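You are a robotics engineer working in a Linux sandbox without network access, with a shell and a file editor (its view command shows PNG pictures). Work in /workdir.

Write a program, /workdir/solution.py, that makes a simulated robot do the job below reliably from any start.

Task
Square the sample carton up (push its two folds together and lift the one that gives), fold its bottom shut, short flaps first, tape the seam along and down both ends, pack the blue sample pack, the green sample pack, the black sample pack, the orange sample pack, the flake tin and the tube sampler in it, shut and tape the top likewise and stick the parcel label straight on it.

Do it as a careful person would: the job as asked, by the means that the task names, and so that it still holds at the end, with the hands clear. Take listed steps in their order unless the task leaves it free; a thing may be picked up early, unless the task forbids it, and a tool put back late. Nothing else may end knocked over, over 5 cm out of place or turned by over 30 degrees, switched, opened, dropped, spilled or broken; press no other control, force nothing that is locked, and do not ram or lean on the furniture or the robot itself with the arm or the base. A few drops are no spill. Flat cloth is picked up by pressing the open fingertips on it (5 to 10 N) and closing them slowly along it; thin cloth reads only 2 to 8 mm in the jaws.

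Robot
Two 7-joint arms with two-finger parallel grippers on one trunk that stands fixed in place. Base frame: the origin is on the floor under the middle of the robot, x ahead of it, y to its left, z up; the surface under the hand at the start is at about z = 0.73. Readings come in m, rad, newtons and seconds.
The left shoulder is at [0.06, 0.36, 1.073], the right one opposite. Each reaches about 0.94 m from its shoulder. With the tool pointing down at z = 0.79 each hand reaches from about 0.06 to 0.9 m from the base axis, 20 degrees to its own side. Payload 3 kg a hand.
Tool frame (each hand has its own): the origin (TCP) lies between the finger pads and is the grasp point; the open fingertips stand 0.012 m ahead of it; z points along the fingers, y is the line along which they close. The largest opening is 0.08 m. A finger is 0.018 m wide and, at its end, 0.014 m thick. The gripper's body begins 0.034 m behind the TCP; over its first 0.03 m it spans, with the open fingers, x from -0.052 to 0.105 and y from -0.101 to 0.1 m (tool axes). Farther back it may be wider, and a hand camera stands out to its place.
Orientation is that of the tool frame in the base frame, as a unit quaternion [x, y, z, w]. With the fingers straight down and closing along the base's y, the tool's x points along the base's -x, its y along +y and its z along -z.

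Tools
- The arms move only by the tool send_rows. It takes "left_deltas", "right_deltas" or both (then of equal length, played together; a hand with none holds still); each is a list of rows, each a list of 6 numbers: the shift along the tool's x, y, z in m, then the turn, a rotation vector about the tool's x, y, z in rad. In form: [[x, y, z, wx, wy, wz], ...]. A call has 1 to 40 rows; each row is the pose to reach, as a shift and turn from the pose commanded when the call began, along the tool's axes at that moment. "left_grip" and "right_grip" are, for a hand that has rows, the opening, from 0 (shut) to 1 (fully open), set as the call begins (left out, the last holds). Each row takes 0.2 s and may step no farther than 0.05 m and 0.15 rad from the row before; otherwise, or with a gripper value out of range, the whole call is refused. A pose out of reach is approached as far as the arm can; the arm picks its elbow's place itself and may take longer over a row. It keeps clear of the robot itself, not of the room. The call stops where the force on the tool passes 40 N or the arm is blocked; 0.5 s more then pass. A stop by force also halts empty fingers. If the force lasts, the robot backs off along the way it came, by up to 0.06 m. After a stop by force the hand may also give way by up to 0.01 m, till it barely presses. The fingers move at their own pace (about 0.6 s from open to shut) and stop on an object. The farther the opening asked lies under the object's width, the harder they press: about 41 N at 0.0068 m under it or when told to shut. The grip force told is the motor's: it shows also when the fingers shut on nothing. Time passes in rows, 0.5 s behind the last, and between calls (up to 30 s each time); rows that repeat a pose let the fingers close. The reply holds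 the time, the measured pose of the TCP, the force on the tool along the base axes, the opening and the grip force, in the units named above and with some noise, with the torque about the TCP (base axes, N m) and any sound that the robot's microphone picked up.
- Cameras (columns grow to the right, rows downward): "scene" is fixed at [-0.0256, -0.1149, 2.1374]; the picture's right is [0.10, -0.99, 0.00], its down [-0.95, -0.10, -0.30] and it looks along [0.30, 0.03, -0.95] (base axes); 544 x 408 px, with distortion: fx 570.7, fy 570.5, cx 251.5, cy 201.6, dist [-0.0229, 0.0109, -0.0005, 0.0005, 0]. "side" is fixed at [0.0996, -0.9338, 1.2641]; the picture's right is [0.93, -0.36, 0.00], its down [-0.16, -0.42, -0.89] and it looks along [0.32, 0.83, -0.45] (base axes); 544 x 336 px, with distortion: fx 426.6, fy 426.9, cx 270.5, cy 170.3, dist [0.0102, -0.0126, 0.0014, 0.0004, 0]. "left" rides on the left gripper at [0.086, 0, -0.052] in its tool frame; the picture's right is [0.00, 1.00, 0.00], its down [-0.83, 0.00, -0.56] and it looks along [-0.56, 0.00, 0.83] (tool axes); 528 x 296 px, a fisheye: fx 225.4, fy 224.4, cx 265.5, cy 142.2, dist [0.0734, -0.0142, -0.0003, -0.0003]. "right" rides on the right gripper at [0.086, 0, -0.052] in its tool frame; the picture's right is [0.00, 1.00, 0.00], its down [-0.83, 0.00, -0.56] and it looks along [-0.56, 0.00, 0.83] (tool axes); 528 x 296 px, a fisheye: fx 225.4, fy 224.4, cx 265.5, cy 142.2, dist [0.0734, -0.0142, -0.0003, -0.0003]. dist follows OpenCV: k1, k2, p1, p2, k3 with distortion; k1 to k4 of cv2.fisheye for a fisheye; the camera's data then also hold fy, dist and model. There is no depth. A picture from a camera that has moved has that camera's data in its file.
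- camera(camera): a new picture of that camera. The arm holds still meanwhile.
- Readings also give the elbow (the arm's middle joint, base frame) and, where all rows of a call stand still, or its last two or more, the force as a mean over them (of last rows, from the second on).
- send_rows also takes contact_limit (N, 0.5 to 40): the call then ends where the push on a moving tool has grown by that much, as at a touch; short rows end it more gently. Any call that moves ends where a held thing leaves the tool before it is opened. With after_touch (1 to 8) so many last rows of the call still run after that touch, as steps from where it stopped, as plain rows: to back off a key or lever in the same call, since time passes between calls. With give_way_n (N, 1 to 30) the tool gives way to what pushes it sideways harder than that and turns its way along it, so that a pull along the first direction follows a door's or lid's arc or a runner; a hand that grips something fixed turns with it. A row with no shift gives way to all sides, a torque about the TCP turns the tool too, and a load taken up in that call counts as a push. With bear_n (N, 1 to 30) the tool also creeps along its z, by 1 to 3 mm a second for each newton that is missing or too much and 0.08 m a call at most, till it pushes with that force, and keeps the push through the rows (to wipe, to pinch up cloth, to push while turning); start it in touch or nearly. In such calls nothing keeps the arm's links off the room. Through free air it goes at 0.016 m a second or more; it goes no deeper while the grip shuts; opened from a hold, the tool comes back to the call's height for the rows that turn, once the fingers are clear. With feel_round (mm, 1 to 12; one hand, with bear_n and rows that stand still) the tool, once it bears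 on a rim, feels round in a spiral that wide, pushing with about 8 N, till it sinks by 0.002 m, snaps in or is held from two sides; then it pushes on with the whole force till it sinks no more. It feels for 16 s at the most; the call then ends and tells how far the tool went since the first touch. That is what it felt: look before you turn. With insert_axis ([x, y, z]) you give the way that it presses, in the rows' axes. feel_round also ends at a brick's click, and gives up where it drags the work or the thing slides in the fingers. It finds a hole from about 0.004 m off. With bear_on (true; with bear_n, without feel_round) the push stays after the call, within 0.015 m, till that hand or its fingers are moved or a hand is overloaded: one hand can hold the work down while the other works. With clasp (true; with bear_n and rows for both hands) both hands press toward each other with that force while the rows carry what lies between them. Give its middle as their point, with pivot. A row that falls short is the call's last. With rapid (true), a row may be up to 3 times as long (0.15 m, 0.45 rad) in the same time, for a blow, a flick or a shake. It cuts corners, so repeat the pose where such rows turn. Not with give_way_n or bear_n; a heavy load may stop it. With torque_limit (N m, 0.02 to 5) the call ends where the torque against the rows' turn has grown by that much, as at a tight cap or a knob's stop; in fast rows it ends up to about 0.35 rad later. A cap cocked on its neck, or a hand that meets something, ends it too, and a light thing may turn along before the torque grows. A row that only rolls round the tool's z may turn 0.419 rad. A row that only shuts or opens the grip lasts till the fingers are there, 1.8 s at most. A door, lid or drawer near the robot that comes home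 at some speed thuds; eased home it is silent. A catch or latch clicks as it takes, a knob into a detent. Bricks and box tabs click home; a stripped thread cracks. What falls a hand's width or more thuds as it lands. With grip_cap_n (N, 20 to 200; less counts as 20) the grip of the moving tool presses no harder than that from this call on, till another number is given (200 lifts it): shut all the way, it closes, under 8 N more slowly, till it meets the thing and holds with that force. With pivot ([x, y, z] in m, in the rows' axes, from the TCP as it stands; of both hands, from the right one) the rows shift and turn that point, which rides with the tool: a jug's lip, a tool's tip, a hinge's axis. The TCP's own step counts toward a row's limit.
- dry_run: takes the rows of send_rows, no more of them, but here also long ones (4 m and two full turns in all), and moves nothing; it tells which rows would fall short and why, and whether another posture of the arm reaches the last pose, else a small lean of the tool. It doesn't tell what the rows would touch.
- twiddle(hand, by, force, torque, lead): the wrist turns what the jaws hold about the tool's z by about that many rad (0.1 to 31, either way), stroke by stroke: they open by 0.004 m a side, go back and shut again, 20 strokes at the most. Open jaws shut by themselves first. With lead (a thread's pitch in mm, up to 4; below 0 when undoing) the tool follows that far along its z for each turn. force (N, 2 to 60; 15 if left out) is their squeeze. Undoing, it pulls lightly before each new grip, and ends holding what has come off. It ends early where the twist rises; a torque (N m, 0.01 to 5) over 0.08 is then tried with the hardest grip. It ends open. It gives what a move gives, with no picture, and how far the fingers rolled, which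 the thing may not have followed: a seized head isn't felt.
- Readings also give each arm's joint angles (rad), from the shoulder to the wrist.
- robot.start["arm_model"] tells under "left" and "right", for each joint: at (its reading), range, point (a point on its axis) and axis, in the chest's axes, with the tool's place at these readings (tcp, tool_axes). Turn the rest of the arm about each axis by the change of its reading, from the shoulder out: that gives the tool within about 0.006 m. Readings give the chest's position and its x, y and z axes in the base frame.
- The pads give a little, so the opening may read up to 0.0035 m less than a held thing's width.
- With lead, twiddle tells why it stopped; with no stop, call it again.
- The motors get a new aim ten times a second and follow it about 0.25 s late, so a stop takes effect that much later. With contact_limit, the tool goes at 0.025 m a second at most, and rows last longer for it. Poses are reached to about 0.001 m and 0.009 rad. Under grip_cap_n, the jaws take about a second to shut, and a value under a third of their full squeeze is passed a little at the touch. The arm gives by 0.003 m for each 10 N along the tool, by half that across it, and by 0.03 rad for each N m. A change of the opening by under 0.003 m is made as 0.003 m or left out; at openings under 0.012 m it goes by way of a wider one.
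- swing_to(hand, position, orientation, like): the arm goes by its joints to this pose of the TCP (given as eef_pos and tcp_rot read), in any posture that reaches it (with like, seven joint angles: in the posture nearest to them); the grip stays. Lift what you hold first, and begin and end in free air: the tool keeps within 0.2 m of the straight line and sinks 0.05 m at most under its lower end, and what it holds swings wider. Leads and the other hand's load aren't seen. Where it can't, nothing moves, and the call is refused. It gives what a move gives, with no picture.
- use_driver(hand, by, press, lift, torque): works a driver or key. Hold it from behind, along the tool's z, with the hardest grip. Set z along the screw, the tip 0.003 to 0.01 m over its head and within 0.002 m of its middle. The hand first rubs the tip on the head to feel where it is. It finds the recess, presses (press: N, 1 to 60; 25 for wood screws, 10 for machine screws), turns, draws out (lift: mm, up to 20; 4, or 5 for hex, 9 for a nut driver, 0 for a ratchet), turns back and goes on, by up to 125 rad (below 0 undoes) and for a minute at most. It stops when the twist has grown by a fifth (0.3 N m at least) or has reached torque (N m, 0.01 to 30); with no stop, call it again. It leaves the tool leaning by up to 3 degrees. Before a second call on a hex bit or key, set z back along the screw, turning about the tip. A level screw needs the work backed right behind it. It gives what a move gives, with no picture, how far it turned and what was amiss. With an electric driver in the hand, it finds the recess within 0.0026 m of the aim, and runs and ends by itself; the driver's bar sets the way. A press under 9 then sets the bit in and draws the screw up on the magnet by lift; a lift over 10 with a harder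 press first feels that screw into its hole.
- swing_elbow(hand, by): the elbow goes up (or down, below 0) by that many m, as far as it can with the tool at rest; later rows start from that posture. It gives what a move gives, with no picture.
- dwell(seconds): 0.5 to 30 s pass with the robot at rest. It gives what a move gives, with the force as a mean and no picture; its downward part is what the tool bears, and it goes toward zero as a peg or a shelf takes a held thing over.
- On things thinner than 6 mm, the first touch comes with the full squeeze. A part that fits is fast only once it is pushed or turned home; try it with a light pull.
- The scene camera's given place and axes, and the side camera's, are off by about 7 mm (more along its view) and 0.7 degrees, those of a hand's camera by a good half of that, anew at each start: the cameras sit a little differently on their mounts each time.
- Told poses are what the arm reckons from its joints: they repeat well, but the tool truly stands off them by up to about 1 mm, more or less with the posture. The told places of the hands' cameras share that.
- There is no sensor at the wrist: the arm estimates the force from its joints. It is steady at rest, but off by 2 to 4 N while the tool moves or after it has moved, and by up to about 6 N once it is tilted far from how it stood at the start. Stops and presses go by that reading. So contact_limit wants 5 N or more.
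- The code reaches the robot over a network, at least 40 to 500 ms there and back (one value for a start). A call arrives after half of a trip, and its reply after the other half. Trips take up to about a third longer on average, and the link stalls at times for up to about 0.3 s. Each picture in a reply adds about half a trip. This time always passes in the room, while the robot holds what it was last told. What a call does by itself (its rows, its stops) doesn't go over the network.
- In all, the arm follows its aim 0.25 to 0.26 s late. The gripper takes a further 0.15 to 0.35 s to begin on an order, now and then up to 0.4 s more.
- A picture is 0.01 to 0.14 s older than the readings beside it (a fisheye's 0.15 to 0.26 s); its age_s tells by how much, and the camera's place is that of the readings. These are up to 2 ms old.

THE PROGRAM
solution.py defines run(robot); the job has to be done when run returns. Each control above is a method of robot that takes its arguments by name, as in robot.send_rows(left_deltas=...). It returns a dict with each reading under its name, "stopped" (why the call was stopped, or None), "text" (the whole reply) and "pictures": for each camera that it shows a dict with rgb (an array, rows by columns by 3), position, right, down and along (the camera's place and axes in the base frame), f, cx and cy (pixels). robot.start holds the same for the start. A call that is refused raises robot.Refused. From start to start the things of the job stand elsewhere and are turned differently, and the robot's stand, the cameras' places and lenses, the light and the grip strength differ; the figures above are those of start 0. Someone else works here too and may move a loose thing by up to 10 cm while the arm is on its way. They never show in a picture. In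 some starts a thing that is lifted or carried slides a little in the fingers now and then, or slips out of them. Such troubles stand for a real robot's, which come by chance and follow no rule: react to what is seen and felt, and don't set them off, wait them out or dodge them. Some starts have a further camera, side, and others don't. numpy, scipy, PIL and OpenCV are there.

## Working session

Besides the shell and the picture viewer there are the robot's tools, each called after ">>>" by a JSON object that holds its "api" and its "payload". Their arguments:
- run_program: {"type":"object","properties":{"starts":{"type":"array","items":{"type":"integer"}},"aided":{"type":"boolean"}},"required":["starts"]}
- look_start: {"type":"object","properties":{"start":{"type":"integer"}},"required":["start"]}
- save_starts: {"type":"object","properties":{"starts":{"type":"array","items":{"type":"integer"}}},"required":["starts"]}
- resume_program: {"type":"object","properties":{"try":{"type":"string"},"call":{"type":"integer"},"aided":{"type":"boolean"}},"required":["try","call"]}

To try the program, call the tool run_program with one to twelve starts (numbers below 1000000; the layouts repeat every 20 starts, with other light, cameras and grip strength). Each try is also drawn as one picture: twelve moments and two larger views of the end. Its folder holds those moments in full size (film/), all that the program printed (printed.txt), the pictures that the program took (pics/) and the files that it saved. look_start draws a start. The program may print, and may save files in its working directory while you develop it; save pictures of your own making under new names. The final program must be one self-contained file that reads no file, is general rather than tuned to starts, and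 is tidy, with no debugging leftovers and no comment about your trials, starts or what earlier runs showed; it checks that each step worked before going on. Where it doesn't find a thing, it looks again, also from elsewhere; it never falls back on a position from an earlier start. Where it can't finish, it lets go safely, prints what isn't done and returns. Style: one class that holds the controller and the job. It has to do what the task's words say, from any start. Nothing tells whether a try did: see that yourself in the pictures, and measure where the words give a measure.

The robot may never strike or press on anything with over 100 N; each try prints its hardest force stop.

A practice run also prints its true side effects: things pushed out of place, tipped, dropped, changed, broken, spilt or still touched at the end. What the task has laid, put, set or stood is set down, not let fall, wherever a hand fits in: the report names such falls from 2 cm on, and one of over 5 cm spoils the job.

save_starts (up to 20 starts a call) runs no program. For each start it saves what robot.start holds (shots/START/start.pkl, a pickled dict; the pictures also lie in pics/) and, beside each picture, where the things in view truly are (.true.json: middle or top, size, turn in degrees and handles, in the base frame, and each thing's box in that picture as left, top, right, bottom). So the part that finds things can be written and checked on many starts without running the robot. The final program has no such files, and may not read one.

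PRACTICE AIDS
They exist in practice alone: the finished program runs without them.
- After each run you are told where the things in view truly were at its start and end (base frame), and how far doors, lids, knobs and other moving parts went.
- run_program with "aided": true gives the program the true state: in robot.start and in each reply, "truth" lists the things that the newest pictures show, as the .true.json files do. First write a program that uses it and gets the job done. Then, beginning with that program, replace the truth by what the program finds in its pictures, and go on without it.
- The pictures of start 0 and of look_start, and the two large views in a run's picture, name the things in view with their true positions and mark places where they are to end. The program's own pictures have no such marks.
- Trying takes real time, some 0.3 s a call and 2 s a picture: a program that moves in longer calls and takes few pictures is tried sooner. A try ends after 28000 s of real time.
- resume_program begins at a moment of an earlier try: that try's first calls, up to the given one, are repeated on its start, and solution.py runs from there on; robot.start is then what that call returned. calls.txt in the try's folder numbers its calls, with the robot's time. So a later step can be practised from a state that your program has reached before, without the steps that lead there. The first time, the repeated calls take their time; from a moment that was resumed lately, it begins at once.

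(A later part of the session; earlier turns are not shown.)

```bash
cd /workdir; ls; wc -l src/*; cat dev/sim.py
```

```text
__pycache__
dev
pics
runs
shots
solution.py
src
start0
v
   249 src/p0_head.py
   310 src/p0b_ways.py
   283 src/p1_move.py
   178 src/p2_see.py
   111 src/p3_find.py
   292 src/p4_job.py
   212 src/p4b_tape.py
   144 src/p4c_pack.py
    59 src/p6_run.py
  1838 total
# offline kinematic stand-in: python3 dev/sim.py [-v] [-s a-b] layout...   (layouts >= 100 are random)
import sys,pickle,os,time
os.environ['OMP_NUM_THREADS']=os.environ['OPENBLAS_NUM_THREADS']='1'
exec(compile(''.join(open('/workdir/src/'+f).read() for f in sorted(os.listdir('/workdir/src')) if f.endswith('.py')),'src','exec'))
np.set_printoptions(precision=3,suppress=True,linewidth=220)
NAMES=['g0','g1','g2']+['h%d'%i for i in range(len(HAND_BALLS)-3)]+['a%d'%i for i in range(len(ARM_BALLS))]+['upper','elbow']
L=pickle.load(open('/workdir/dev/L.pkl','rb'))
def layout(k):
    if k<100: return L[k%20]['carton'].copy(),{n:v.copy() for n,v in L[k%20]['places'].items()}
    r=np.random.default_rng(k); u=r.uniform
    x,y=u(0.38,0.65),u(-0.05,0.12); b=vec(x+u(-0.01,0.01),y+u(0.245,0.265),u(-4,4))
    grip=vec(max(x+u(-0.09,0.02),0.305),y+u(-0.39,-0.355),0); gy=u(-10,10); disc=grip+spin(Z,gy)@(DISC-GRIP)
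    c=vec(x+u(-0.02,0.04),y,-90+u(-13,15),2)
    if k%10==4: c=vec(x+0.08,y-0.12,-180+u(-5,5),2)
    return c,dict(board=b,gun=vec(*disc[:2],gy),label=vec(x+u(0,0.05),min(y+u(-0.535,-0.505),grip[1]-0.13),u(-7,5)),leaflet=vec(b[0]+u(0.21,0.245),y+u(-0.05,0.11),u(-10,12)))
class Refused(Exception): pass
class Bot:
    Refused=Refused
    def __init__(s,k): s.start=pickle.load(open(f'/workdir/shots/{k%20}/start.pkl','rb'))
class Sim(Packer):
    verbose=False
    def setup(s,k):
        s.true_carton,s.true=layout(k); s.q={h:s.joints(h) for h in HANDS}; s.cmd={h:s.pose(h) for h in HANDS}; s.worst={}; s.events=[]; s.secs=0
        b=s.true['board']; R=spin(Z,wrap(b[2],180))
        s.true_goods={n[0]:np.r_[(vec(*b[:2],0)+R@(dx,dy,0))[:2],yaw+wrap(b[2],180),TABLE+BOARD[2]] for n,(dx,dy,yaw) in zip(GOODS,((-0.131,-0.052,90),(-0.043,-0.052,90),(0.045,-0.052,90),(0.133,-0.052,90),(-0.08,0.07,0),(0.07,0.07,0)))}
    def where(s):
        f,n=sys._getframe(1),[]
        while f and f.f_code.co_name not in('attempt','main'):
            if f.f_code.co_name not in('move','shift','<listcomp>','call','check','where','note','rank','<lambda>','<dictcomp>','set'): n.append(f.f_code.co_name)
            f=f.f_back
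        return '<'.join(n[:3])
    def note(s,*it):
        if it[0]=='rank' and s.where().split('<')[0]!='best' and it[2][0]<0.25: s.events.append('rank %.2f %s'%(it[2][0],s.where()))
        if it[0]=='places': s.events.append('%s %s %.2f'%('place' if it[3]>0.35 else 'LOW place',it[2],it[3])) if it[3]<0.63 else 0
        if it[0]=='TROUBLE': s.events.append('TROUBLE %s'%it[2])
        if s.verbose: print('    ',*it)
    def check(s):
        b={h:s.balls(h,s.q[h][None])[0] for h in HANDS}
        g=np.linalg.norm(b['left'][:,None]-b['right'][None],axis=2)-s.radii('right')-s.radii('left')[:,None]; i,j=np.unravel_index(g.argmin(),g.shape)
        found=[('arms',g.min(),NAMES[i]+'-'+NAMES[j])]
        for h in HANDS:
            lo,hi=s.arms[h]['range'].T; sl=np.minimum(s.q[h]-lo,hi-s.q[h]); sl[[0,1,2,4,5,6]]=1; found.append(('joint',sl.min()/10,h[0]+str(sl.argmin()+1)))
            things=s.things
            for n,bl in things.items():
                s.things={n:bl}; g=s.clearance(b[h])-s.radii(h); s.things=things
                if n=='table' or (n=='gun' and h=='right' and 'gun' in s.where()): g=g[6:]*0+1 if n=='gun' else np.r_[1,1,1,g[3:]]
                found.append(('thing',g.min(),h[0]+NAMES[g.argmin()]+'-'+n))
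        for kind,v,t in found:
            if v<s.worst.get(kind,(9,))[0]: s.worst[kind]=(v,t,s.where())
    def set(s,h,q):
        s.q[h]=q; at,R,_,_=s.forward(h,q[None])
        s.reading.update({h+'_joint angles':q,h+'_eef_pos':at[0],h+'_tcp_rot':Rotation.from_matrix(R[0]).as_quat()})
    def ik(s,h,p,a,q):
        lo,hi=s.arms[h]['range'].T
        for _ in range(25):
            at,R,pts,lines=s.forward(h,q[None]); e=np.r_[p-at[0],0.3*rotvec(a@R[0].T)]
            if np.linalg.norm(e)<2e-4: break
            J=np.c_[np.cross(lines[0],at[0]-pts[0]),0.3*lines[0]].T
            for _ in range(2):
                d=J.T@np.linalg.solve(J@J.T+1e-4*np.eye(6),e); J[:,(q+d<lo)|(q+d>hi)]*=1e-3
            q=np.clip(q+d*min(1,0.3/abs(d).max()),lo,hi)
        return q,np.linalg.norm(e)
    def call(s,control,**a):
        text,stopped='',None
        if control in('send_rows','dry_run'):
            hands=[h for h in HANDS if h+'_deltas' in a]; base=dict(s.cmd); q=dict(s.q)
            for i in range(len(a[hands[0]+'_deltas'])):
                for h in hands:
                    d=np.array(a[h+'_deltas'][i]); goal=(base[h][0]+base[h][1]@d[:3],base[h][1]@Rotation.from_rotvec(d[3:]).as_matrix())
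                    q[h],e=s.ik(h,*goal,q[h])
                    if control=='send_rows': s.set(h,q[h]); s.cmd[h]=goal
                    if e>0.003:
                        text='out of reach, fall short'
                        if control=='send_rows': s.cmd[h]=s.pose(h); s.events.append('short %s %.3f %s'%(h,e,s.where()))
                if control=='send_rows':
                    s.secs+=0.2
                    if i%2==0 or i==len(a[hands[0]+'_deltas'])-1: s.check()
                if text: break
            if control=='dry_run': return dict(text=text)
            for h in hands:
                if h+'_grip' in a:
                    w=a[h+'_grip']*0.08; s.reading[h+'_opening']=w or (0.022 if 'gun' in s.where() else 0.003); s.reading[h+'_grip_force']=5
            if 'contact_limit' in a and 'feel_roller' in s.where():
                stopped='the force on the tool changed'; h='right'; s.set(h,s.ik(h,s.cmd[h][0]+Z*0.022,s.cmd[h][1],s.q[h])[0]); s.cmd[h]=s.pose(h)
            s.sounds+='rip snap'
        elif control=='swing_to':
            h=a['hand']; s.set(h,s.ik(h,vec(*a['position']),Rotation.from_quat(a['orientation']).as_matrix(),vec(*a['like']))[0]); s.cmd[h]=s.pose(h); s.check(); s.events.append(('HELD ' if h in s.held else '')+'swing '+h[0]); s.secs+=3
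        elif control=='swing_elbow':
            h=a['hand']; p,R=s.pose(h); s.set(h,s.solve(h,p[None],R[None],s.q[h][None],True)[0][0]); s.check()
        if s.verbose: print('  ',control,s.where(),*[s.pose(h)[0] for h in HANDS],text)
        return dict(text=text,stopped=stopped)
    slides=0
    def work(s,works,*a,**k):
        if k.get('goal') is not None: s.slides+=1; s.events.append('place-slide')
        Packer.work(s,works,*a,**k)
    def picture(s,hand): return dict(name=hand)
    def find_flat_carton(s,*a): return s.true_carton
    def fit(s,views,measure,shape,start,*a,**k): return start.copy(),1
    def seek(s,views,measure,shape,start,*a,**k): return start.copy()
    def find_board(s,*a): return s.true['board']
    def find_leaflet(s,*a): return s.true['leaflet']
    def find_gun(s,*a): return s.places.get('gun',s.true['gun']).copy()
    def find_label(s,views,around,reach,height=FEEDER,yaw=0):
        return s.carton[:3].copy() if height!=FEEDER else None if reach<0.05 else s.true['label']
    def find_goods(s,views,item,*a): return s.true_goods[item[0]].copy()
    def values_at(s,views,measure,points): return np.zeros(points.shape[:-1]),None
    def sees_tape(s): return 'turn_over' not in s.where()
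    def back_off(s): raise SystemExit
def main(k,first,last):
    s=Sim(Bot(k)); s.setup(k); out=[]; t0=time.process_time()
    for i,step in enumerate(s.steps()):
        if i>last: break
        s.worst,s.events=({},[]); s.verbose=VERBOSE and i>=first
        try: ok=s.attempt(*step)
        except SystemExit: ok=False
        bad=['%s %.0f %s %s'%(kind,v*1000,t,w) for kind,(v,t,w) in s.worst.items() if v<LIMIT[kind]]
        ev=[e for e in dict.fromkeys(s.events) if SHOW or not e.startswith(('swing','place'))]
        if i>=first and (bad or ev): out.append('  %d: %s'%(i,'; '.join(ev+bad)))
        if i>=first-1: pickle.dump({a:b for a,b in s.__dict__.items() if a not in('robot','troubles')},open('/tmp/sim_%d_%d.pkl'%(k,i),'wb'))
        if not ok: break
    return '## %d %s cpu %.0f slides %d\n'%(k,'ok' if ok else 'FAILED %d'%i,time.process_time()-t0,s.slides)+''.join(o+'\n' for o in out)
def state(k,i):
    s=Sim(Bot(k)); s.__dict__.update(pickle.load(open('/tmp/sim_%d_%d.pkl'%(k,i),'rb'))); return s
def detail(f,plan,laden=False):
    tr={}
    for h,way in plan.items():
        room,post,t=f.rate(h,[way],SEEDS,laden); room=room.min(0); q=post[0]; o=[]; tr[h]=t[:,0]; lo,hi=f.arms[h]['range'].T
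        for (p,a) in way:
            q,sl=f.solve(h,p[None],a[None],q,False); sl=np.where(sl,f.freedom(h,q),-2); b=f.balls(h,q)[0]; g=f.clearance(b)-f.radii(h,laden)
            o.append('%.2fq%d/%s:%.0f'%(sl[0],np.minimum(q[0]-lo,hi-q[0]).argmin()+1,NAMES[g.argmin()],g.min()*1000))
        print('  ',h,round(room[0],2),' '.join(o))
    if len(tr)==2:
        o=[]
        for l,r in zip(tr['left'],tr['right']):
            g=np.linalg.norm(l[:,None]-r[None],axis=2)-f.radii('right',laden)-f.radii('left')[:,None]; a,b=np.unravel_index(g.argmin(),g.shape); o.append('%s-%s:%.0f'%(NAMES[a],NAMES[b],g.min()*1000))
        print('   ',*o)
LIMIT=dict(arms=0.002,thing=-0.002,joint=0.002); VERBOSE=SHOW=False
if __name__=='__main__' and sys.argv[0].endswith('sim.py'):
    a=sys.argv[1:]; first,last=0,99
    VERBOSE='-v' in a; SHOW='-p' in a; a=[x for x in a if x not in('-v','-p')]
    if a[0]=='-s': first,last=map(int,a[1].split('-')); a=a[2:]
    ks=[k for x in a for k in range(int(x.split('-')[0]),int(x.split('-')[-1])+1)]
    from multiprocessing import Pool
    with Pool(2) as p:
        for r in p.imap(partial(main,first=first,last=last),ks): print(r,end='',flush=True)
```

```bash
cd /workdir; cat src/p0_head.py src/p0b_ways.py
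```

```text
"""Set up, pack, tape and label the sample carton with two arms and their hand cameras."""
from contextlib import suppress
from functools import partial
from itertools import pairwise, product
from operator import itemgetter

import cv2
import numpy as np
from scipy.spatial.transform import Rotation

X, Y, Z = np.eye(3)
HANDS = ('left', 'right')
OUTWARD = {'left': Y, 'right': -Y}
OTHER = {'left': 'right', 'right': 'left'}
SHOULDERS = {hand: (0.06, 0, 1.073) + OUTWARD[hand] * 0.36 for hand in HANDS}

# Sizes of the things of the job, in metres.
TABLE = 0.73
CLEAR = 1.08
LENGTH, WIDTH, WALL, FLAP, CARD = 0.23, 0.16, 0.101, 0.08, 0.0033
BOARD = (0.33, 0.22, 0.011)
FEEDER = 0.075
LABEL = (0.114, 0.076)
PACK = (0.103, 0.056, 0.023)

# The tape gun as it lies, from the middle of its handle (x forward, y toward its roll), and that point's height.
DISC, ROLLER, GRIP = np.array([[0.1305, 0.026, 0], [0.234, -0.033, 0], [0.062, 0, -0.002]])
GUN_LEVEL = 0.759
SEAT = (GRIP, np.diag([-1.0, 1, -1]))

# Ways to shift the gun a little, the least first, where the hand does not fit over its handle.
GUN_SHIFTS = sorted((shift for shift in product(np.arange(5) * 0.01, np.arange(-2, 5) * 0.01, [0]) if np.hypot(*shift[:2]) < 0.0405),
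                    key=np.linalg.norm)

# Heights over the table: the rim of the carton standing on its flaps and on its bottom, and where it is clasped.
HIGH_RIM, LOW_RIM, CLASP = 0.1815, 0.104, 0.121
BITE = 0.012

# What is known of the carton: x, y, its turn and its corner's angle; once it stands, also its upper flaps' angles and its rim's height.
CORNER, LONG, SHORT, RIM = 3, slice(4, 8, 2), slice(5, 8, 2), 8

# Ways to slide the flat carton, the shortest first; where the fingers go at its folds, and its outline.
SLIDES = sorted(product(np.r_[-0.05:0.02:0.005, 0.02:0.09:0.02], np.arange(-6, 7) * 0.015, range(-30, 31, 10)),
                key=lambda slide: np.linalg.norm(np.multiply(slide, (1, 1, 0.002))))
FINGER_ROOM = np.r_[np.linspace((-0.137, -0.045, 0), (-0.137, 0.045, 0), 9), np.linspace((0.298, -0.016, 0), (0.298, 0.016, 0), 4)]
FLAT_ROOM = np.array([*FINGER_ROOM, *product(np.linspace(-0.112, 0.262, 20), np.linspace(-0.13, 0.13, 9), [0])])

# Round the standing carton: its walls, and the tips of its spread flaps.
FOOTPRINT = np.array([*product(np.linspace(-0.118, 0.118, 9), np.linspace(-0.083, 0.083, 7), [0])])
WINGS = np.array([*product((-0.115, 0.115), (-0.15, 0.15), [0]), *product((-0.185, 0.185), (-0.08, 0.08), [0])])

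# Ways to lean on the carton: the turn from the seam, the lean and the camera's side.
FAR_END_HOLDS = [(180, 12, 1), (180, 12, -1), (180, 0, 1), (180, 0, -1), (180, 25, -1)]
NEAR_END_HOLDS = list(product((90, 45), (25,), (1, -1)))
FOLDS = list(product((1, -1), (1, -1), HANDS))
LEGS = ('far end', 'seam', 'near end', 'cut')
LABEL_ROLLS, LABEL_ASIDE, LAYS = (0, 15, 30, 40), 0.04, list(product((1, -1), (-1, 1)))
PINCHES = list(product(HANDS[::-1], (0, 25, -25), (1, -1)))

# Colours as log(red / green), log(blue / green) and log(green), taken from those of the table top.
CARD_HUE, WHITE_HUE = (0.32, -0.19), (0.16, 0.06)
PAINTS = {'table': (0, 0, -0.1), 'card': (0.35, -0.17, 0), 'white': (0.18, 0.09, 0.55), 'blue': (-0.13, 0.56, -0.3),
          'green': (-0.36, -0.1, 0), 'black': (0.18, 0.14, -0.75), 'orange': (0.75, -0.55, 0), 'wine': (0.88, 0.14, -0.5)}

# The goods: name, size, the paint that marks each besides white, the least share of its top in this paint, and how far it is squeezed.
GOODS = (*((f'{paint} sample pack', PACK, paint, 0.25, 0.0035) for paint in ('blue', 'green', 'black', 'orange')),
         ('flake tin', (0.08, 0.056, 0.024), 'white', 0.7, 0.0035), ('tube sampler', (0.106, 0.045, 0.033), 'wine', 0.12, 0.002))

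# Tool frame: the fingertips' lead over the TCP, the wrist's distance behind it, the hand camera's place and line of sight.
TIP, WRIST = 0.012, 0.207
EYE, SIGHT = np.array([0.086, 0.0, -0.052]), np.array([-0.56, 0.0, 0.828])

# Balls that fill the held gun and the hand (place in the tool frame, radius) and the forearm (back from the wrist, inward, radius).
HAND_BALLS = np.array([[-0.08, 0.026, 0, 0.06], [-0.175, -0.02, 0, 0.04], [0.08, 0, 0, 0.025]]
                      + [[0, y, -0.057, 0.023] for y in np.linspace(-0.08, 0.08, 7)]
                      + [[0, y, -0.085, 0.028] for y in np.linspace(-0.072, 0.072, 5)]
                      + [[-0.033, 0, -0.066, 0.022], [0.092, 0, -0.069, 0.022], [0, 0, -0.14, 0.048], [0, 0, -0.19, 0.05],
                         [0, 0, -0.24, 0.052]])
ARM_BALLS = np.array([[0, 0, 0.062], [0, 0.075, 0.052], [0.07, 0.085, 0.05], [0.13, 0.06, 0.055], [0.2, 0.02, 0.085],
                      [0.28, 0, 0.085]])
LADEN = np.r_[HAND_BALLS[:, 3], ARM_BALLS[:, 2], 0.07, 0.095]
BARE = np.r_[-1, -1, -1, LADEN[3:]]
BOWS = np.array([0 * Z, Z, -X, X, Y, -Y, Z - X, Z + X, -1.5 * X]) * 0.15
SEEDS = np.array([[0, 0.2, 0, 2.2, twist, 1, roll] for twist in (-1.5, 0, 1.5) for roll in (-2.6, -0.8, 1)])


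def vec(*values):
    return np.array(values, float)


def unit(v):
    return v / np.linalg.norm(v, axis=-1, keepdims=True)


def heading(degrees):
    return vec(np.cos(np.radians(degrees)), np.sin(np.radians(degrees)), 0)


def wrap(angle, period=360):
    return (angle + period / 2) % period - period / 2


def spin(axis, degrees):
    return Rotation.from_rotvec(unit(axis) * np.radians(degrees)).as_matrix()


def rotvec(matrix):
    return Rotation.from_matrix(matrix).as_rotvec()


def frame(z, x):
    """Axes with the given z, and x as near to the given one as can be."""
    z = unit(z)
    x = unit(x - z * (x @ z))
    return np.column_stack([x, np.cross(z, x), z])


def lean(toward, degrees, camera):
    """A tool that points down, its wrist leaning to one side, its camera on the given side."""
    angle = np.radians(degrees)
    return frame(-Z * np.cos(angle) - toward * np.sin(angle), camera)


def at_tips(point, axes):
    return point - axes[:, 2] * TIP, axes


def shifted(pose, shift):
    return pose[0] + shift, pose[1]


def carried(pose, pivot, turn, shift):
    """A pose that is turned about a point and then shifted."""
    return pivot + shift + turn @ (pose[0] - pivot), turn @ pose[1]


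def raised(hand, pose, *heights):
    """Poses so much higher, and so much farther out that the wrist keeps its distance from the shoulder."""
    way = []
    for height in heights:
        wrist = pose[0] + Z * height - pose[1][:, 2] * WRIST - SHOULDERS[hand]
        lack = np.sqrt(max(0.325 ** 2 - wrist[2] ** 2, 0)) - np.hypot(*wrist[:2])
        way.append(shifted(pose, Z * height + unit(wrist * (1, 1, 0)) * np.clip(lack, 0, max(height, 0) / 2)))
    return way


def filled(plan, step, turn):
    """A plan with so many poses put in between that no hand steps or turns by more than given."""
    rows = {hand: [] for hand in plan}
    for starts, ends in pairwise(zip(*plan.values())):
        legs = [(end[0] - start[0], rotvec(end[1] @ start[1].T)) for start, end in zip(starts, ends)]
        count = 1 + int(max(max(np.linalg.norm(shift) / step, np.linalg.norm(twist) / turn) for shift, twist in legs))
        for hand, start, (shift, twist) in zip(plan, starts, legs):
            rows[hand] += [carried(start, start[0], Rotation.from_rotvec(twist * part).as_matrix(), shift * part)
                           for part in np.arange(1, count + 1) / count]
    return rows


def portion(plan, first, last=None):
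    return {hand: way[first:last] for hand, way in plan.items()}


def joined(*plans):
    return {hand: [pose for plan in plans for pose in plan[hand]] for hand in plans[0]}


def viewpoint(target, azimuth, tilt, distance):
    """A hand whose camera looks at the target from one side; at a tilt of -34 it looks straight down."""
    axes = lean(heading(azimuth), tilt, heading(azimuth))
    return target - axes @ (SIGHT * distance + EYE), axes


def axes_at(place, height):
    """The point at a height over a place (x, y, turn), and the directions along and across it."""
    return vec(*place[:2], TABLE + height), heading(place[2]), heading(place[2] + 90)


def placed(points, place):
    """Points round a thing that lies at a place, just so high over the table that they meet what stands on it."""
    return vec(*place[:2], TABLE + 0.024) + points @ spin(Z, -place[2])


def block(middle, axes, size):
    """A box as five rows: its middle, its three axes and its half sizes."""
    return np.array([middle, *axes, np.asarray(size) / 2])


def level_block(x, y, yaw, foot, size):
    along = heading(yaw)
    return block(vec(x, y, foot + size[2] / 2), (along, np.cross(Z, along), Z), size)


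def carton_blocks(middle, along, across, up, corner, upper, lower):
    """The walls and flaps of the carton. Flap angles go round from the long side at -across."""
    slant = along * np.cos(np.radians(corner)) + across * np.sin(np.radians(corner))
    square = across * np.cos(np.radians(corner)) - along * np.sin(np.radians(corner))
    sides = ((along, -across, -slant * WIDTH, LENGTH), (slant, -square, along * LENGTH, WIDTH),
             (along, across, slant * WIDTH, LENGTH), (slant, square, -along * LENGTH, WIDTH))
    blocks = []
    for (run, out, offset, length), *angles in zip(sides, upper, lower):
        centre = middle + offset / 2
        blocks.append(block(centre + out * CARD / 2, (run, out, up), (length + CARD, CARD, WALL)))
        hinge = WALL / 2 - (CARD if length == WIDTH else 0)
        for end, angle in zip((up, -up), np.radians(angles)):
            reach = end * np.cos(angle) - out * np.sin(angle)
            face = out * np.cos(angle) + end * np.sin(angle)
            blocks.append(block(centre + end * hinge + reach * FLAP / 2 + face * CARD / 2,
                                (run, face, reach), (length - CARD, CARD, FLAP)))
    return np.array(blocks)


def carton_shape(x, y, yaw, corner, *standing):
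    """The carton lying on its long wall, whose middle is at x, y, or standing there."""
    along, across, angle = heading(yaw), heading(yaw + 90), np.radians(corner)
    if standing:
        *flaps, rim = standing
        return carton_blocks(vec(x, y, TABLE + rim - WALL / 2), along, across, Z, corner, flaps, [90 * (rim < WALL + FLAP / 2)] * 4)
    middle = vec(x, y, TABLE + CARD) + (along * np.cos(angle) + Z * np.sin(angle)) * WIDTH / 2
    return carton_blocks(middle, along, Z, across, corner, [0] * 4, [0] * 4)


def flat_blocks(foot, size):
    """The shape of a box of this size that lies at x, y with some turn."""
    return lambda x, y, yaw: level_block(x, y, yaw, foot, size)[None]


def gun_blocks(x, y, yaw):
    """The red parts of the tape gun as it lies: its handle, and the disc at x, y on its roll."""
    handle = vec(x, y, 0) - spin(Z, yaw) @ (DISC - (0.007, 0, 0))
    return np.array([level_block(*handle[:2], yaw, GUN_LEVEL - 0.013, (0.1265, 0.0217, 0.026))]
                    + [level_block(x, y, turn, GUN_LEVEL + 0.021, (0.07, 0.0139, 0.002)) for turn in np.arange(8) * 22.5])


def leaflet_blocks(x, y, yaw, depth=0.002):
    """The leaflet, which leans back from its foot at x, y, and so much of the room behind it."""
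    up = Z * np.cos(np.radians(27)) + heading(yaw) * np.sin(np.radians(27))
    back = np.cross(heading(yaw + 90), up)
    return block(vec(x, y, TABLE) + up * 0.1485 + back * depth / 2, (heading(yaw + 90), back, up), (0.42, depth, 0.297))[None]


def meets(eye, rays, blocks):
    """Which of the rays from the eye meet any of the blocks."""
    start = np.einsum('bij,bj->bi', blocks[:, 1:4], eye - blocks[:, 0])
    step = np.einsum('bij,nj->nbi', blocks[:, 1:4], rays) + 1e-12
    one, other = (-blocks[:, 4] - start) / step, (blocks[:, 4] - start) / step
    enter, leave = np.minimum(one, other).max(2), np.maximum(one, other).min(2)
    return ((enter < leave) & (leave > 0)).any(1)


def slid(lying, ahead, aside, turn):
    """The flat carton when its middle is shifted along its own axes, and it is turned about that."""
    shift = spin(Z, lying[2]) @ (WIDTH / 2 + ahead, aside, 0) - heading(lying[2] + turn) * WIDTH / 2
    return lying + (*shift[:2], turn, 0)


def drag_plan(lying, goal, turn):
    """Both hands come down on the flat carton, on a line that is turned so far from its length, and slide it to the goal."""
    def hands(place, *heights):
        top = vec(*place[:2], TABLE + 0.012) + heading(place[2]) * WIDTH / 2
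        return astride(top, heading(place[2] + turn), [(0.1, height, 5) for height in heights])

    return joined(hands(lying, 0.1 + WIDTH * np.sin(np.radians(lying[CORNER])), 0.008), *(hands(place, 0.008) for place in np.linspace(lying, goal, 4)[1:]), hands(goal, 0.06))


def squaring_plan(lying, pusher, tilt):
    """One hand stands at the fold that stays. The other pushes the fold that gives, and lifts it on its arc.

    Both lean a little at first, to push on the layers of card that make the carton open. Later the steep wall
    rolls on the body of the hand that stands, which rises with it and moves the carton on. In the last two poses
    that hand takes over on the upper wall, leaning away from the other arm.
    """
    root, along, across = axes_at(lying, 0)
    angles = np.array([lying[CORNER]] * 3 + [angle for angle in (10, 20, 30, 40, 50, 60, 70, 80, 86, 92) if angle > lying[CORNER] + 3])
    sine, cosine = np.sin(np.radians(angles)), np.cos(np.radians(angles))
    hinge = np.maximum(0.008, 0.052 + CARD * sine - 0.075 * cosine)
    stop, over = -LENGTH / 2 - 0.005 - hinge[0], np.r_[0.025, 0 * angles[1:]]
    press = np.r_[0, 0, np.interp(angles[2:], (2, 10, 30, 65, 93), (0.01, 0.009, 0.002, 0.004, 0.003))]
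    aheads = stop + hinge + LENGTH + WIDTH * cosine + 0.009 + CARD * sine - press + np.r_[0.0105, 0.0105, 0 * angles[2:]]
    heights = WIDTH * sine - np.interp(angles, (70, 92), (0, 0.003)) + over
    lifts, parts = np.maximum(0.075 * sine - 0.061, 0) + over + 0.001, np.interp(angles, (20, 45), (1, 0))
    pushing = [at_tips(root + along * ahead + Z * height, spin(across, -11 * part) @ lean(across, tilt * part, along))
               for ahead, height, part in zip(aheads, heights, parts)]
    standing = [at_tips(root + along * (stop + push) + Z * lift, lean(-along, 5 * part, -along)) for push, lift, part in zip(press, lifts, parts)]
    apart = spin(along, 15 * round(along[0]) * OUTWARD[pusher][1])
    top = at_tips(root + along * (aheads[-1] - 0.125) + Z * (WIDTH + 2 * CARD + 0.003), apart @ lean(-along, 15, -along))
    ways = pushing + [shifted(pushing[-1], Z * -0.044), shifted(pushing[-1], Z * 0.09 + along * 0.06)], standing + [top, shifted(top, -along * 0.09 - Z * 0.045)]
    return {hand: raised(hand, way[0], 0.095) + way for hand, way in zip((pusher, OTHER[pusher]), ways)}


def beside(rim, out, points, aside=0):
    """A hand at one side of the carton: its tips' distance from the middle, their height over the rim, its lean."""
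    return [at_tips(rim + out * reach + Z * height, spin(out, aside) @ lean(out, tilt, out)) for reach, height, tilt in points]


def astride(rim, out, points, apart=0):
    """Both hands at facing sides. Where one is behind the other, they lean apart by up to so many degrees."""
    return {hand: beside(rim, out * side, points, -apart * out[0]) for hand, side in zip(HANDS, (1, -1))}


def spreading(half):
    """Points that bend a flap outward from within, and the one to leave by."""
    steps = ((-0.025, 0.11), (-0.025, 0.062), (0.01, 0.055), (0.035, 0.04), (0.05, 0.02), (0.055, 0), (0.05, -0.01))
    return [(half + reach, height, 20) for reach, height in steps], [(half + 0.05, 0.13, 20)]


def closing(half, outside, tilt):
    """Points that push a flap upright from outside and then fold it flat."""
    points = [(half + outside, 0.12, 5)] + [(half + reach, np.interp(reach, (0.035, 0.06, 0.088), (0.062, 0.05, 0.03)), 5)
                                            for reach in np.minimum(outside, (0.088, 0.06, 0.035))]
    for angle, radius in ((0, 0.061), (15, 0.06), (30, 0.06), (45, 0.053), (60, 0.045), (75, 0.045), (94, 0.045)):
        sine, cosine = np.sin(np.radians(angle)), np.cos(np.radians(angle))
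        points.append((half - radius * sine + 0.013 * cosine, 0.004 + radius * cosine + 0.006 * sine, np.clip(angle, 5, tilt)))
    return points


# Works of both hands astride the carton: at which flaps, their opening, their points and the points to leave by.
SPREAD_LONG, SPREAD_SHORT = (LONG, 0.048, *spreading(WIDTH / 2)), (SHORT, 0.048, *spreading(LENGTH / 2))
FOLD_SHORT = (SHORT, 0.048, closing(LENGTH / 2, 0.028, 15) + [(0.074, -0.034, 15)], [(0.08, 0.02, 15), (0.15, 0.13, 10)])
FOLD_LONG = (LONG, 0, closing(WIDTH / 2, 0.088, 30), [(0.05, 0.05, 30), (0.1, 0.14, 30)])

# The works by which the carton is slid: they press on its long flaps, where these are spread or else on top.
OPEN_HOLDS = [(LONG, 0.048, [(0.13, height, 10) for height in (0.1, 0.05, -0.01)], [(0.13, 0.1, 10)])]
TOP_HOLDS = [(SHORT, 0.072, [(0.085, height, 15) for height in (0.12, 0.065, 0.001)], [(0.085, 0.1, 15)]),
             (LONG, 0, [(0.09, 0.12, 20), (0.066, 0.055, 20), (0.05, 0.018, 20), (0.047, 0.002, 20)], [(0.06, 0.06, 20), (0.1, 0.13, 20)])]


def work_plan(rim, places, work, flip):
    """Both hands do a work on the carton at the first place, slide it through the others, and leave it."""
    flaps, opening, points, leave = work
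    stages = [(places[0], points), *((place, points[-1:]) for place in places[1:]), (places[-1], leave)]
    return joined(*(astride(vec(*place[:2], TABLE + rim), heading(place[2] + flip + 90 * (flaps is LONG)), points, 0 if opening else 10)
                    for place, points in stages))


def work_plans(rim, places, *works):
    return [work_plan(rim, places, work, flip) for work in works for flip in (0, 180)]


def slide_places(start, goal):
    return np.linspace(start[:3], (*goal[:2], start[2] + wrap(goal[2] - start[2], 180)), 5)


def long_flap_stages(rim, along, across, end, side, holder):
    """One hand, open, comes down on both short flaps while the other still keeps its own down by the hinge.

    That holder is tilted, to bear on the stack with the tin and spare the tube. The other hand then shuts the long
    flap that faces it, and the holder the one on its own side.
    Each stage is a hand, its way, its opening, the length of its steps and the force with which it then bears.
    """
    axes = spin(across, 8.5) @ lean(across * side, 15, across * side)
    along, across, helper = along * end, across * side, OTHER[holder]
    closers = [beside(rim, out, closing(WIDTH / 2, 0.088, 30)) for out in (across, -across)]
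    hold = [at_tips(rim + along * ahead + across * 0.036 + Z * height, axes)
            for ahead, height in ((0.03, 0.11), (0.014, 0.068), (0.01, 0.03), (0.002, -0.008))]
    return [(helper, beside(rim - across * 0.02, -along, [(0.085, 0.014, 35), (0.098, 0.009, 40), (0.098, 0.005, 40)]), 0.048, 0.006, 0),
            (holder, beside(rim, along, [(0.095, 0.06, 15), (0.11, 0.12, 0)]) + hold[:2], 0.08, 0.04, 0),
            (holder, hold[2:], 0.08, 0.008, 20),
            (helper, beside(rim, -along, [(0.13, 0.07, 40), (0.19, 0.12, 20)])
             + beside(rim, unit(-along - across), [(0.22, 0.12, 10)]) + closers[1][:2], 0.048, 0.04, 0),
            (helper, closers[1][2:], 0.048, 0.008, 18),
            (holder, [shifted(hold[-1], across * 0.04 + Z * 0.09)] + closers[0][:2], 0.048, 0.03, 0),
            (holder, closers[0][2:], 0.048, 0.008, 0)]


def short_flap_plan(rim, along, end, holder):
    return astride(rim, along * end * OUTWARD[holder][1], closing(LENGTH / 2, 0.088, 15) + [(0.074, -0.004, 15)])


def folding_plan(rim, along, across, end, side, holder):
    """The chief poses of both hands as they shut the top."""
    plan = {hand: way[:2] + way[5::3] for hand, way in short_flap_plan(rim, along, end, holder).items()}
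    poses = {hand: way[-1] for hand, way in plan.items()}
    for hand, way, _, step, _ in long_flap_stages(rim, along, across, end, side, holder):
        for poses[hand] in way[::-3][::-1] if step < 0.02 else way:
            plan = {each: plan[each] + [pose] for each, pose in poses.items()}
    return joined(plan, astride(rim, across * side * OUTWARD[holder][1], FOLD_LONG[3]))


def pressing(point, toward, tilt, camera):
    """A hand that comes down to press on a point, leaning to one side, with its camera on that side (1) or not (-1)."""
    return [at_tips(point + Z * height, lean(toward, tilt, toward * camera)) for height in (0.1, 0.008)]


def gun_grip(place, seat=SEAT):
    """The hand on the tape gun that lies with its disc at x, y and some turn."""
    turn = spin(Z, place[2])
    return vec(*place[:2], GUN_LEVEL) + turn @ (seat[0] - DISC), turn @ seat[1]


def gun_taking(place):
    """The hand comes down behind the gun's roll and moves up to it, where it bears the gun's weight best."""
    return [shifted(gun_grip(place), Z * height - heading(place[2]) * back) for height, back in ((0.042, 0.009), (0, 0.009), (0, 0))]


def gun_nip(place, pitch, height=0):
    """The fingertips on just the top of the gun's handle, the hand leaning forward."""
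    forward = heading(place[2])
    return at_tips(gun_grip(place)[0] - forward * 0.02 + Z * (0.007 + height), lean(forward, pitch, -forward))


def stroke(rim, along, points, seat=SEAT):
    """The right hand with the tape gun: the roller's place along the seam, its height over the rim, the gun's pitch."""
    way = []
    for ahead, height, pitch in points:
        gun = spin(np.cross(Z, along), pitch) @ np.column_stack([along, Z, np.cross(along, Z)])
        way.append((rim + along * ahead + Z * height + gun @ (seat[0] - ROLLER), gun @ seat[1]))
    return way


def rolling(*contacts):
    """Points of a stroke at which the roller presses on the carton. The wrist gives mostly across the gun."""
    points = []
    for ahead, height, normal, pitch, force in contacts:
        out, soft = heading(normal)[:2], heading(80 - pitch)[:2]
        points.append((*vec(ahead, height) + out * (0.0125 - 0.00025 * force) - soft * (soft @ out) * 0.00115 * force, pitch))
    return points


END = LENGTH / 2 + CARD
FAR_END = [(0.15, 0.1, 85), (0.152, -0.058, 90)] + rolling(
    (END, -0.058, 0, 90, 7), (END, -0.004, 0, 89, 7), (END - 0.001, 0, 30, 87, 7), (END - 0.003, 0.002, 60, 85, 9),
    (END - 0.005, CARD, 90, 82, 11), (0.075, CARD, 90, 72, 12))
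SEAM = rolling((0.02, CARD, 90, 55, 11), (-0.09, CARD, 90, 42, 9))
NEAR_END = (rolling((0.005 - END, CARD, 90, 40, 8), (0.003 - END, 0.002, 120, 38, 3)) + [(-0.134, 0.003, 37), (-0.137, -0.008, 36)]
            + rolling((-END, -0.008, 180, 36, 7), (-END, -0.06, 180, 40, 8)))
CUT = rolling(*((-END, -0.06, 180, pitch, 6) for pitch in (47, 50, 53, 56)))
GUN_AWAY = [(-0.16, -0.05, 48), (-0.16, 0.1, 55)]
WHOLE_STROKE = [*FAR_END[:2], FAR_END[-1], NEAR_END[-1], CUT[1], *GUN_AWAY]


def leaving(pose, away):
    """The left hand rises off the carton and goes aside."""
    return [shifted(pose, shift) for shift in (Z * 0.03, Z * 0.08 + away * 0.08, Z * 0.15 + Y * 0.2)]


def far_end_plan(rim, along, turn, tilt, camera):
    """The left hand comes down on the near end and leaves again, while the gun goes up the far end."""
    high, low = pressing(rim - along * 0.075, spin(Z, turn) @ along, tilt, camera)
    return {'left': [high, low, low, low, *leaving(low, np.cross(Z, along) - along * 0.7)[1:]],
            'right': stroke(rim, along, itemgetter(0, 1, 4, 7, 7, 7)(FAR_END))}


def near_end_plan(rim, along, turn, tilt, camera):
    """The left hand comes down on the far end and leaves again, while the gun goes down the near end."""
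    high, low = pressing(rim + along * 0.07 + np.cross(Z, along) * 0.035, spin(Z, turn) @ along, tilt, camera)
    return {'left': [high, low, low, low, *leaving(low, np.cross(Z, along))[1:]],
            'right': stroke(rim, along, [SEAM[-1], SEAM[-1], NEAR_END[-1], CUT[1], GUN_AWAY[1], GUN_AWAY[1]])}


def clasp_pose(point, out, up, tilt):
    """A hand whose open fingertips stand on the wall that faces out, leaning about their edge toward up."""
    axes = frame(-out * np.cos(np.radians(tilt)) - up * np.sin(np.radians(tilt)), -up)
    edge = 0.009 * np.sign(tilt)
    return point + up * edge - axes @ vec(-edge, 0, TIP), axes


def turn_over_plan(foot, out):
    """Both hands clasp the carton between its long walls, the left at out, and roll it over."""
    steps = [(0, CLASP + 0.1, 0.04), (0, CLASP, 0.025), (0, CLASP, 0.008), (0, CLASP, 0)]
    for angle in range(0, 181, 15):
        cosine, sine = np.cos(np.radians(angle)), np.sin(np.radians(angle))
        lowest = max(CLASP * cosine, (CLASP - WALL - FLAP) * cosine) + END * sine
        steps.append((angle, max(lowest + 0.02, 0.19 * min(angle, 180 - angle, 60) / 60), 0))
    steps += [(180, WALL + FLAP + CARD - CLASP + lift, gap) for lift, gap in ((0, 0), (0, 0.025), (0.16, 0.04))]
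    return {hand: [clasp_pose(foot + Z * height + out * (WIDTH / 2 + CARD + gap) * side, out * side, spin(out, angle) @ Z,
                              np.interp(angle, (30, 150), (10, -13)))
                   for angle, height, gap in steps] for hand, side in zip(HANDS, (1, -1))}


def stand_up_plan(lying, goal, hand, slant, camera, flip=0):
    """A hand pinches the lying carton by its upper bottom flap, tips it upright and sets it down at the goal."""
    run, foot = heading(lying[2]), vec(*goal[:2], TABLE)
    axis, corner = np.cross(Z, run), np.radians(lying[3])
    middle = vec(*lying[:2], TABLE + CARD) + (run * np.cos(corner) + Z * np.sin(corner)) * WIDTH / 2
    tip = 2 * middle - vec(*lying[:2], TABLE + CARD / 2) - axis * (WALL / 2 + FLAP)
    pinch = (tip + axis * 0.013, frame(spin(Z, slant) @ axis, run * camera))
    yaw = wrap(goal[2] - lying[2] + flip)
    way = [shifted(pinch, -axis * 0.035 + Z * 0.1), shifted(pinch, -axis * 0.035), pinch]
    for tipped, height, part in ((0, 0.11, 0), (30, 0.17, 0), (60, 0.19, 0.2), (90, 0.18, 0.5), (90, 0.16, 1), (90, 0.1315, 1)):
        place = middle + (foot - middle) * part
        way.append(carried(pinch, middle, spin(Z, yaw * part) @ spin(run, -tipped), vec(*place[:2], TABLE + height) - middle))
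    return {hand: way}


def gripping(point, camera):
    """A hand over one of the goods, its camera raised so far that it clears the carton's wall later."""
    return at_tips(point, lean(-camera, 20, camera))


def packing_way(place, index, side):
    """A hand lowers one of the goods on its stack, leaning so that it clears that end of the carton.

    The two stacks grow by turns. Over the second the hand leans less, to clear the first.
    """
    (_, width, height), second, (foot, along, across) = GOODS[index][1], index % 2, axes_at(place, 0)
    out, camera, level = along * (1 - 2 * second), across * side, 2 * CARD + PACK[2] * (index // 2)
    tilt = spin(np.cross(out, Z), 20 if second else 24)
    edge = foot + camera * 0.004 + out * ((0.039 if second else 0.045) - width / 2) + Z * (level + 0.002)
    pose = carried(gripping(edge + out * width / 2 + Z * (height - BITE), camera), edge, tilt, 0)
    return [shifted(pose, -out * aside + Z * lift) for aside, lift in ((0.018, 0.22 - level), (0.012, 0.06), (0.005, 0.02), (0, 0))]


def label_pinch(place, roll):
    """The right hand slips a finger under the label's free end and lifts that end; shut, it then peels the label off."""
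    forward = heading(place[2])
    end = vec(*place[:2], TABLE + FEEDER) - forward * LABEL[0] / 2
    axes = lean(-forward, 35, np.cross(Z, forward)) @ spin(Y, roll)
    steps = ((0, -0.05, 0.08), (0.002, 0, 0.0265), (0.0224, 0, -0.0025), (0.027, 0, 0.018), (0.028, 0, 0.04), (0.03, 0, 0.07), (0.06, 0, 0.17))
    return {'right': [at_tips(end + spin(Z, place[2]) @ step, axes) for step in steps]}


def label_arc(place, roll, end, side):
    """The right hand sets the hanging label's far end down on the carton, beside the seam, and swings the rest about it."""
    top, along, across = axes_at(place, LOW_RIM + CARD)
    spot, along = top + across * side * LABEL_ASIDE, along * end
    axes = lean(-along, 20, np.cross(Z, along)) @ spin(Y, roll)
    end = spot + along * LABEL[0] / 2 + (Z * 0.94 - along * 0.34) * 0.02
    steps = ((76, 0.1), (76, 0.02), (76, -0.002), (62, -0.001), (48, -0.001), (34, -0.001), (20, -0.001), (8, -0.001), (0, -0.002))
    return {'right': [at_tips(end + spin(np.cross(Z, along), angle) @ along * -0.076 + Z * lift, axes) for angle, lift in steps]}


# Stages of the job at a place of the carton: each is a list of plans, of which one has to be within reach.

def work_stages(rim, works, place):
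    for work in works:
        yield work_plans(rim, [place], work)


def bottom_stages(lying, pinches, place):
    yield from work_stages(HIGH_RIM, (FOLD_SHORT, SPREAD_LONG, FOLD_LONG), place)
    yield [stand_up_plan(lying, place, *pinch) for pinch in pinches]


def taping_stages(height, place):
    rim, along, _ = axes_at(place, height)
    yield [{'right': stroke(rim, along, WHOLE_STROKE)}]
    yield [far_end_plan(rim, along, *hold) for hold in FAR_END_HOLDS]
    yield [near_end_plan(rim, along, *hold) for hold in NEAR_END_HOLDS]


def turning_stages(place):
    foot, _, across = axes_at(place, 0)
    yield [{hand: way[:2] + way[4:-3:2] + way[-3:] for hand, way in turn_over_plan(foot, across * np.sign(across[1])).items()}]
    yield work_plans(LOW_RIM, [place], SPREAD_LONG)


def packing_stages(place):
    for index in (0, 1):
        yield [{'left': packing_way(place, index, side)} for side in (1, -1)]


def top_stages(place):
    yield [folding_plan(*axes_at(place, LOW_RIM), *fold) for fold in FOLDS]


def label_stages(roll, place):
    yield [label_arc(place, roll, *lay) for lay in LAYS]
```

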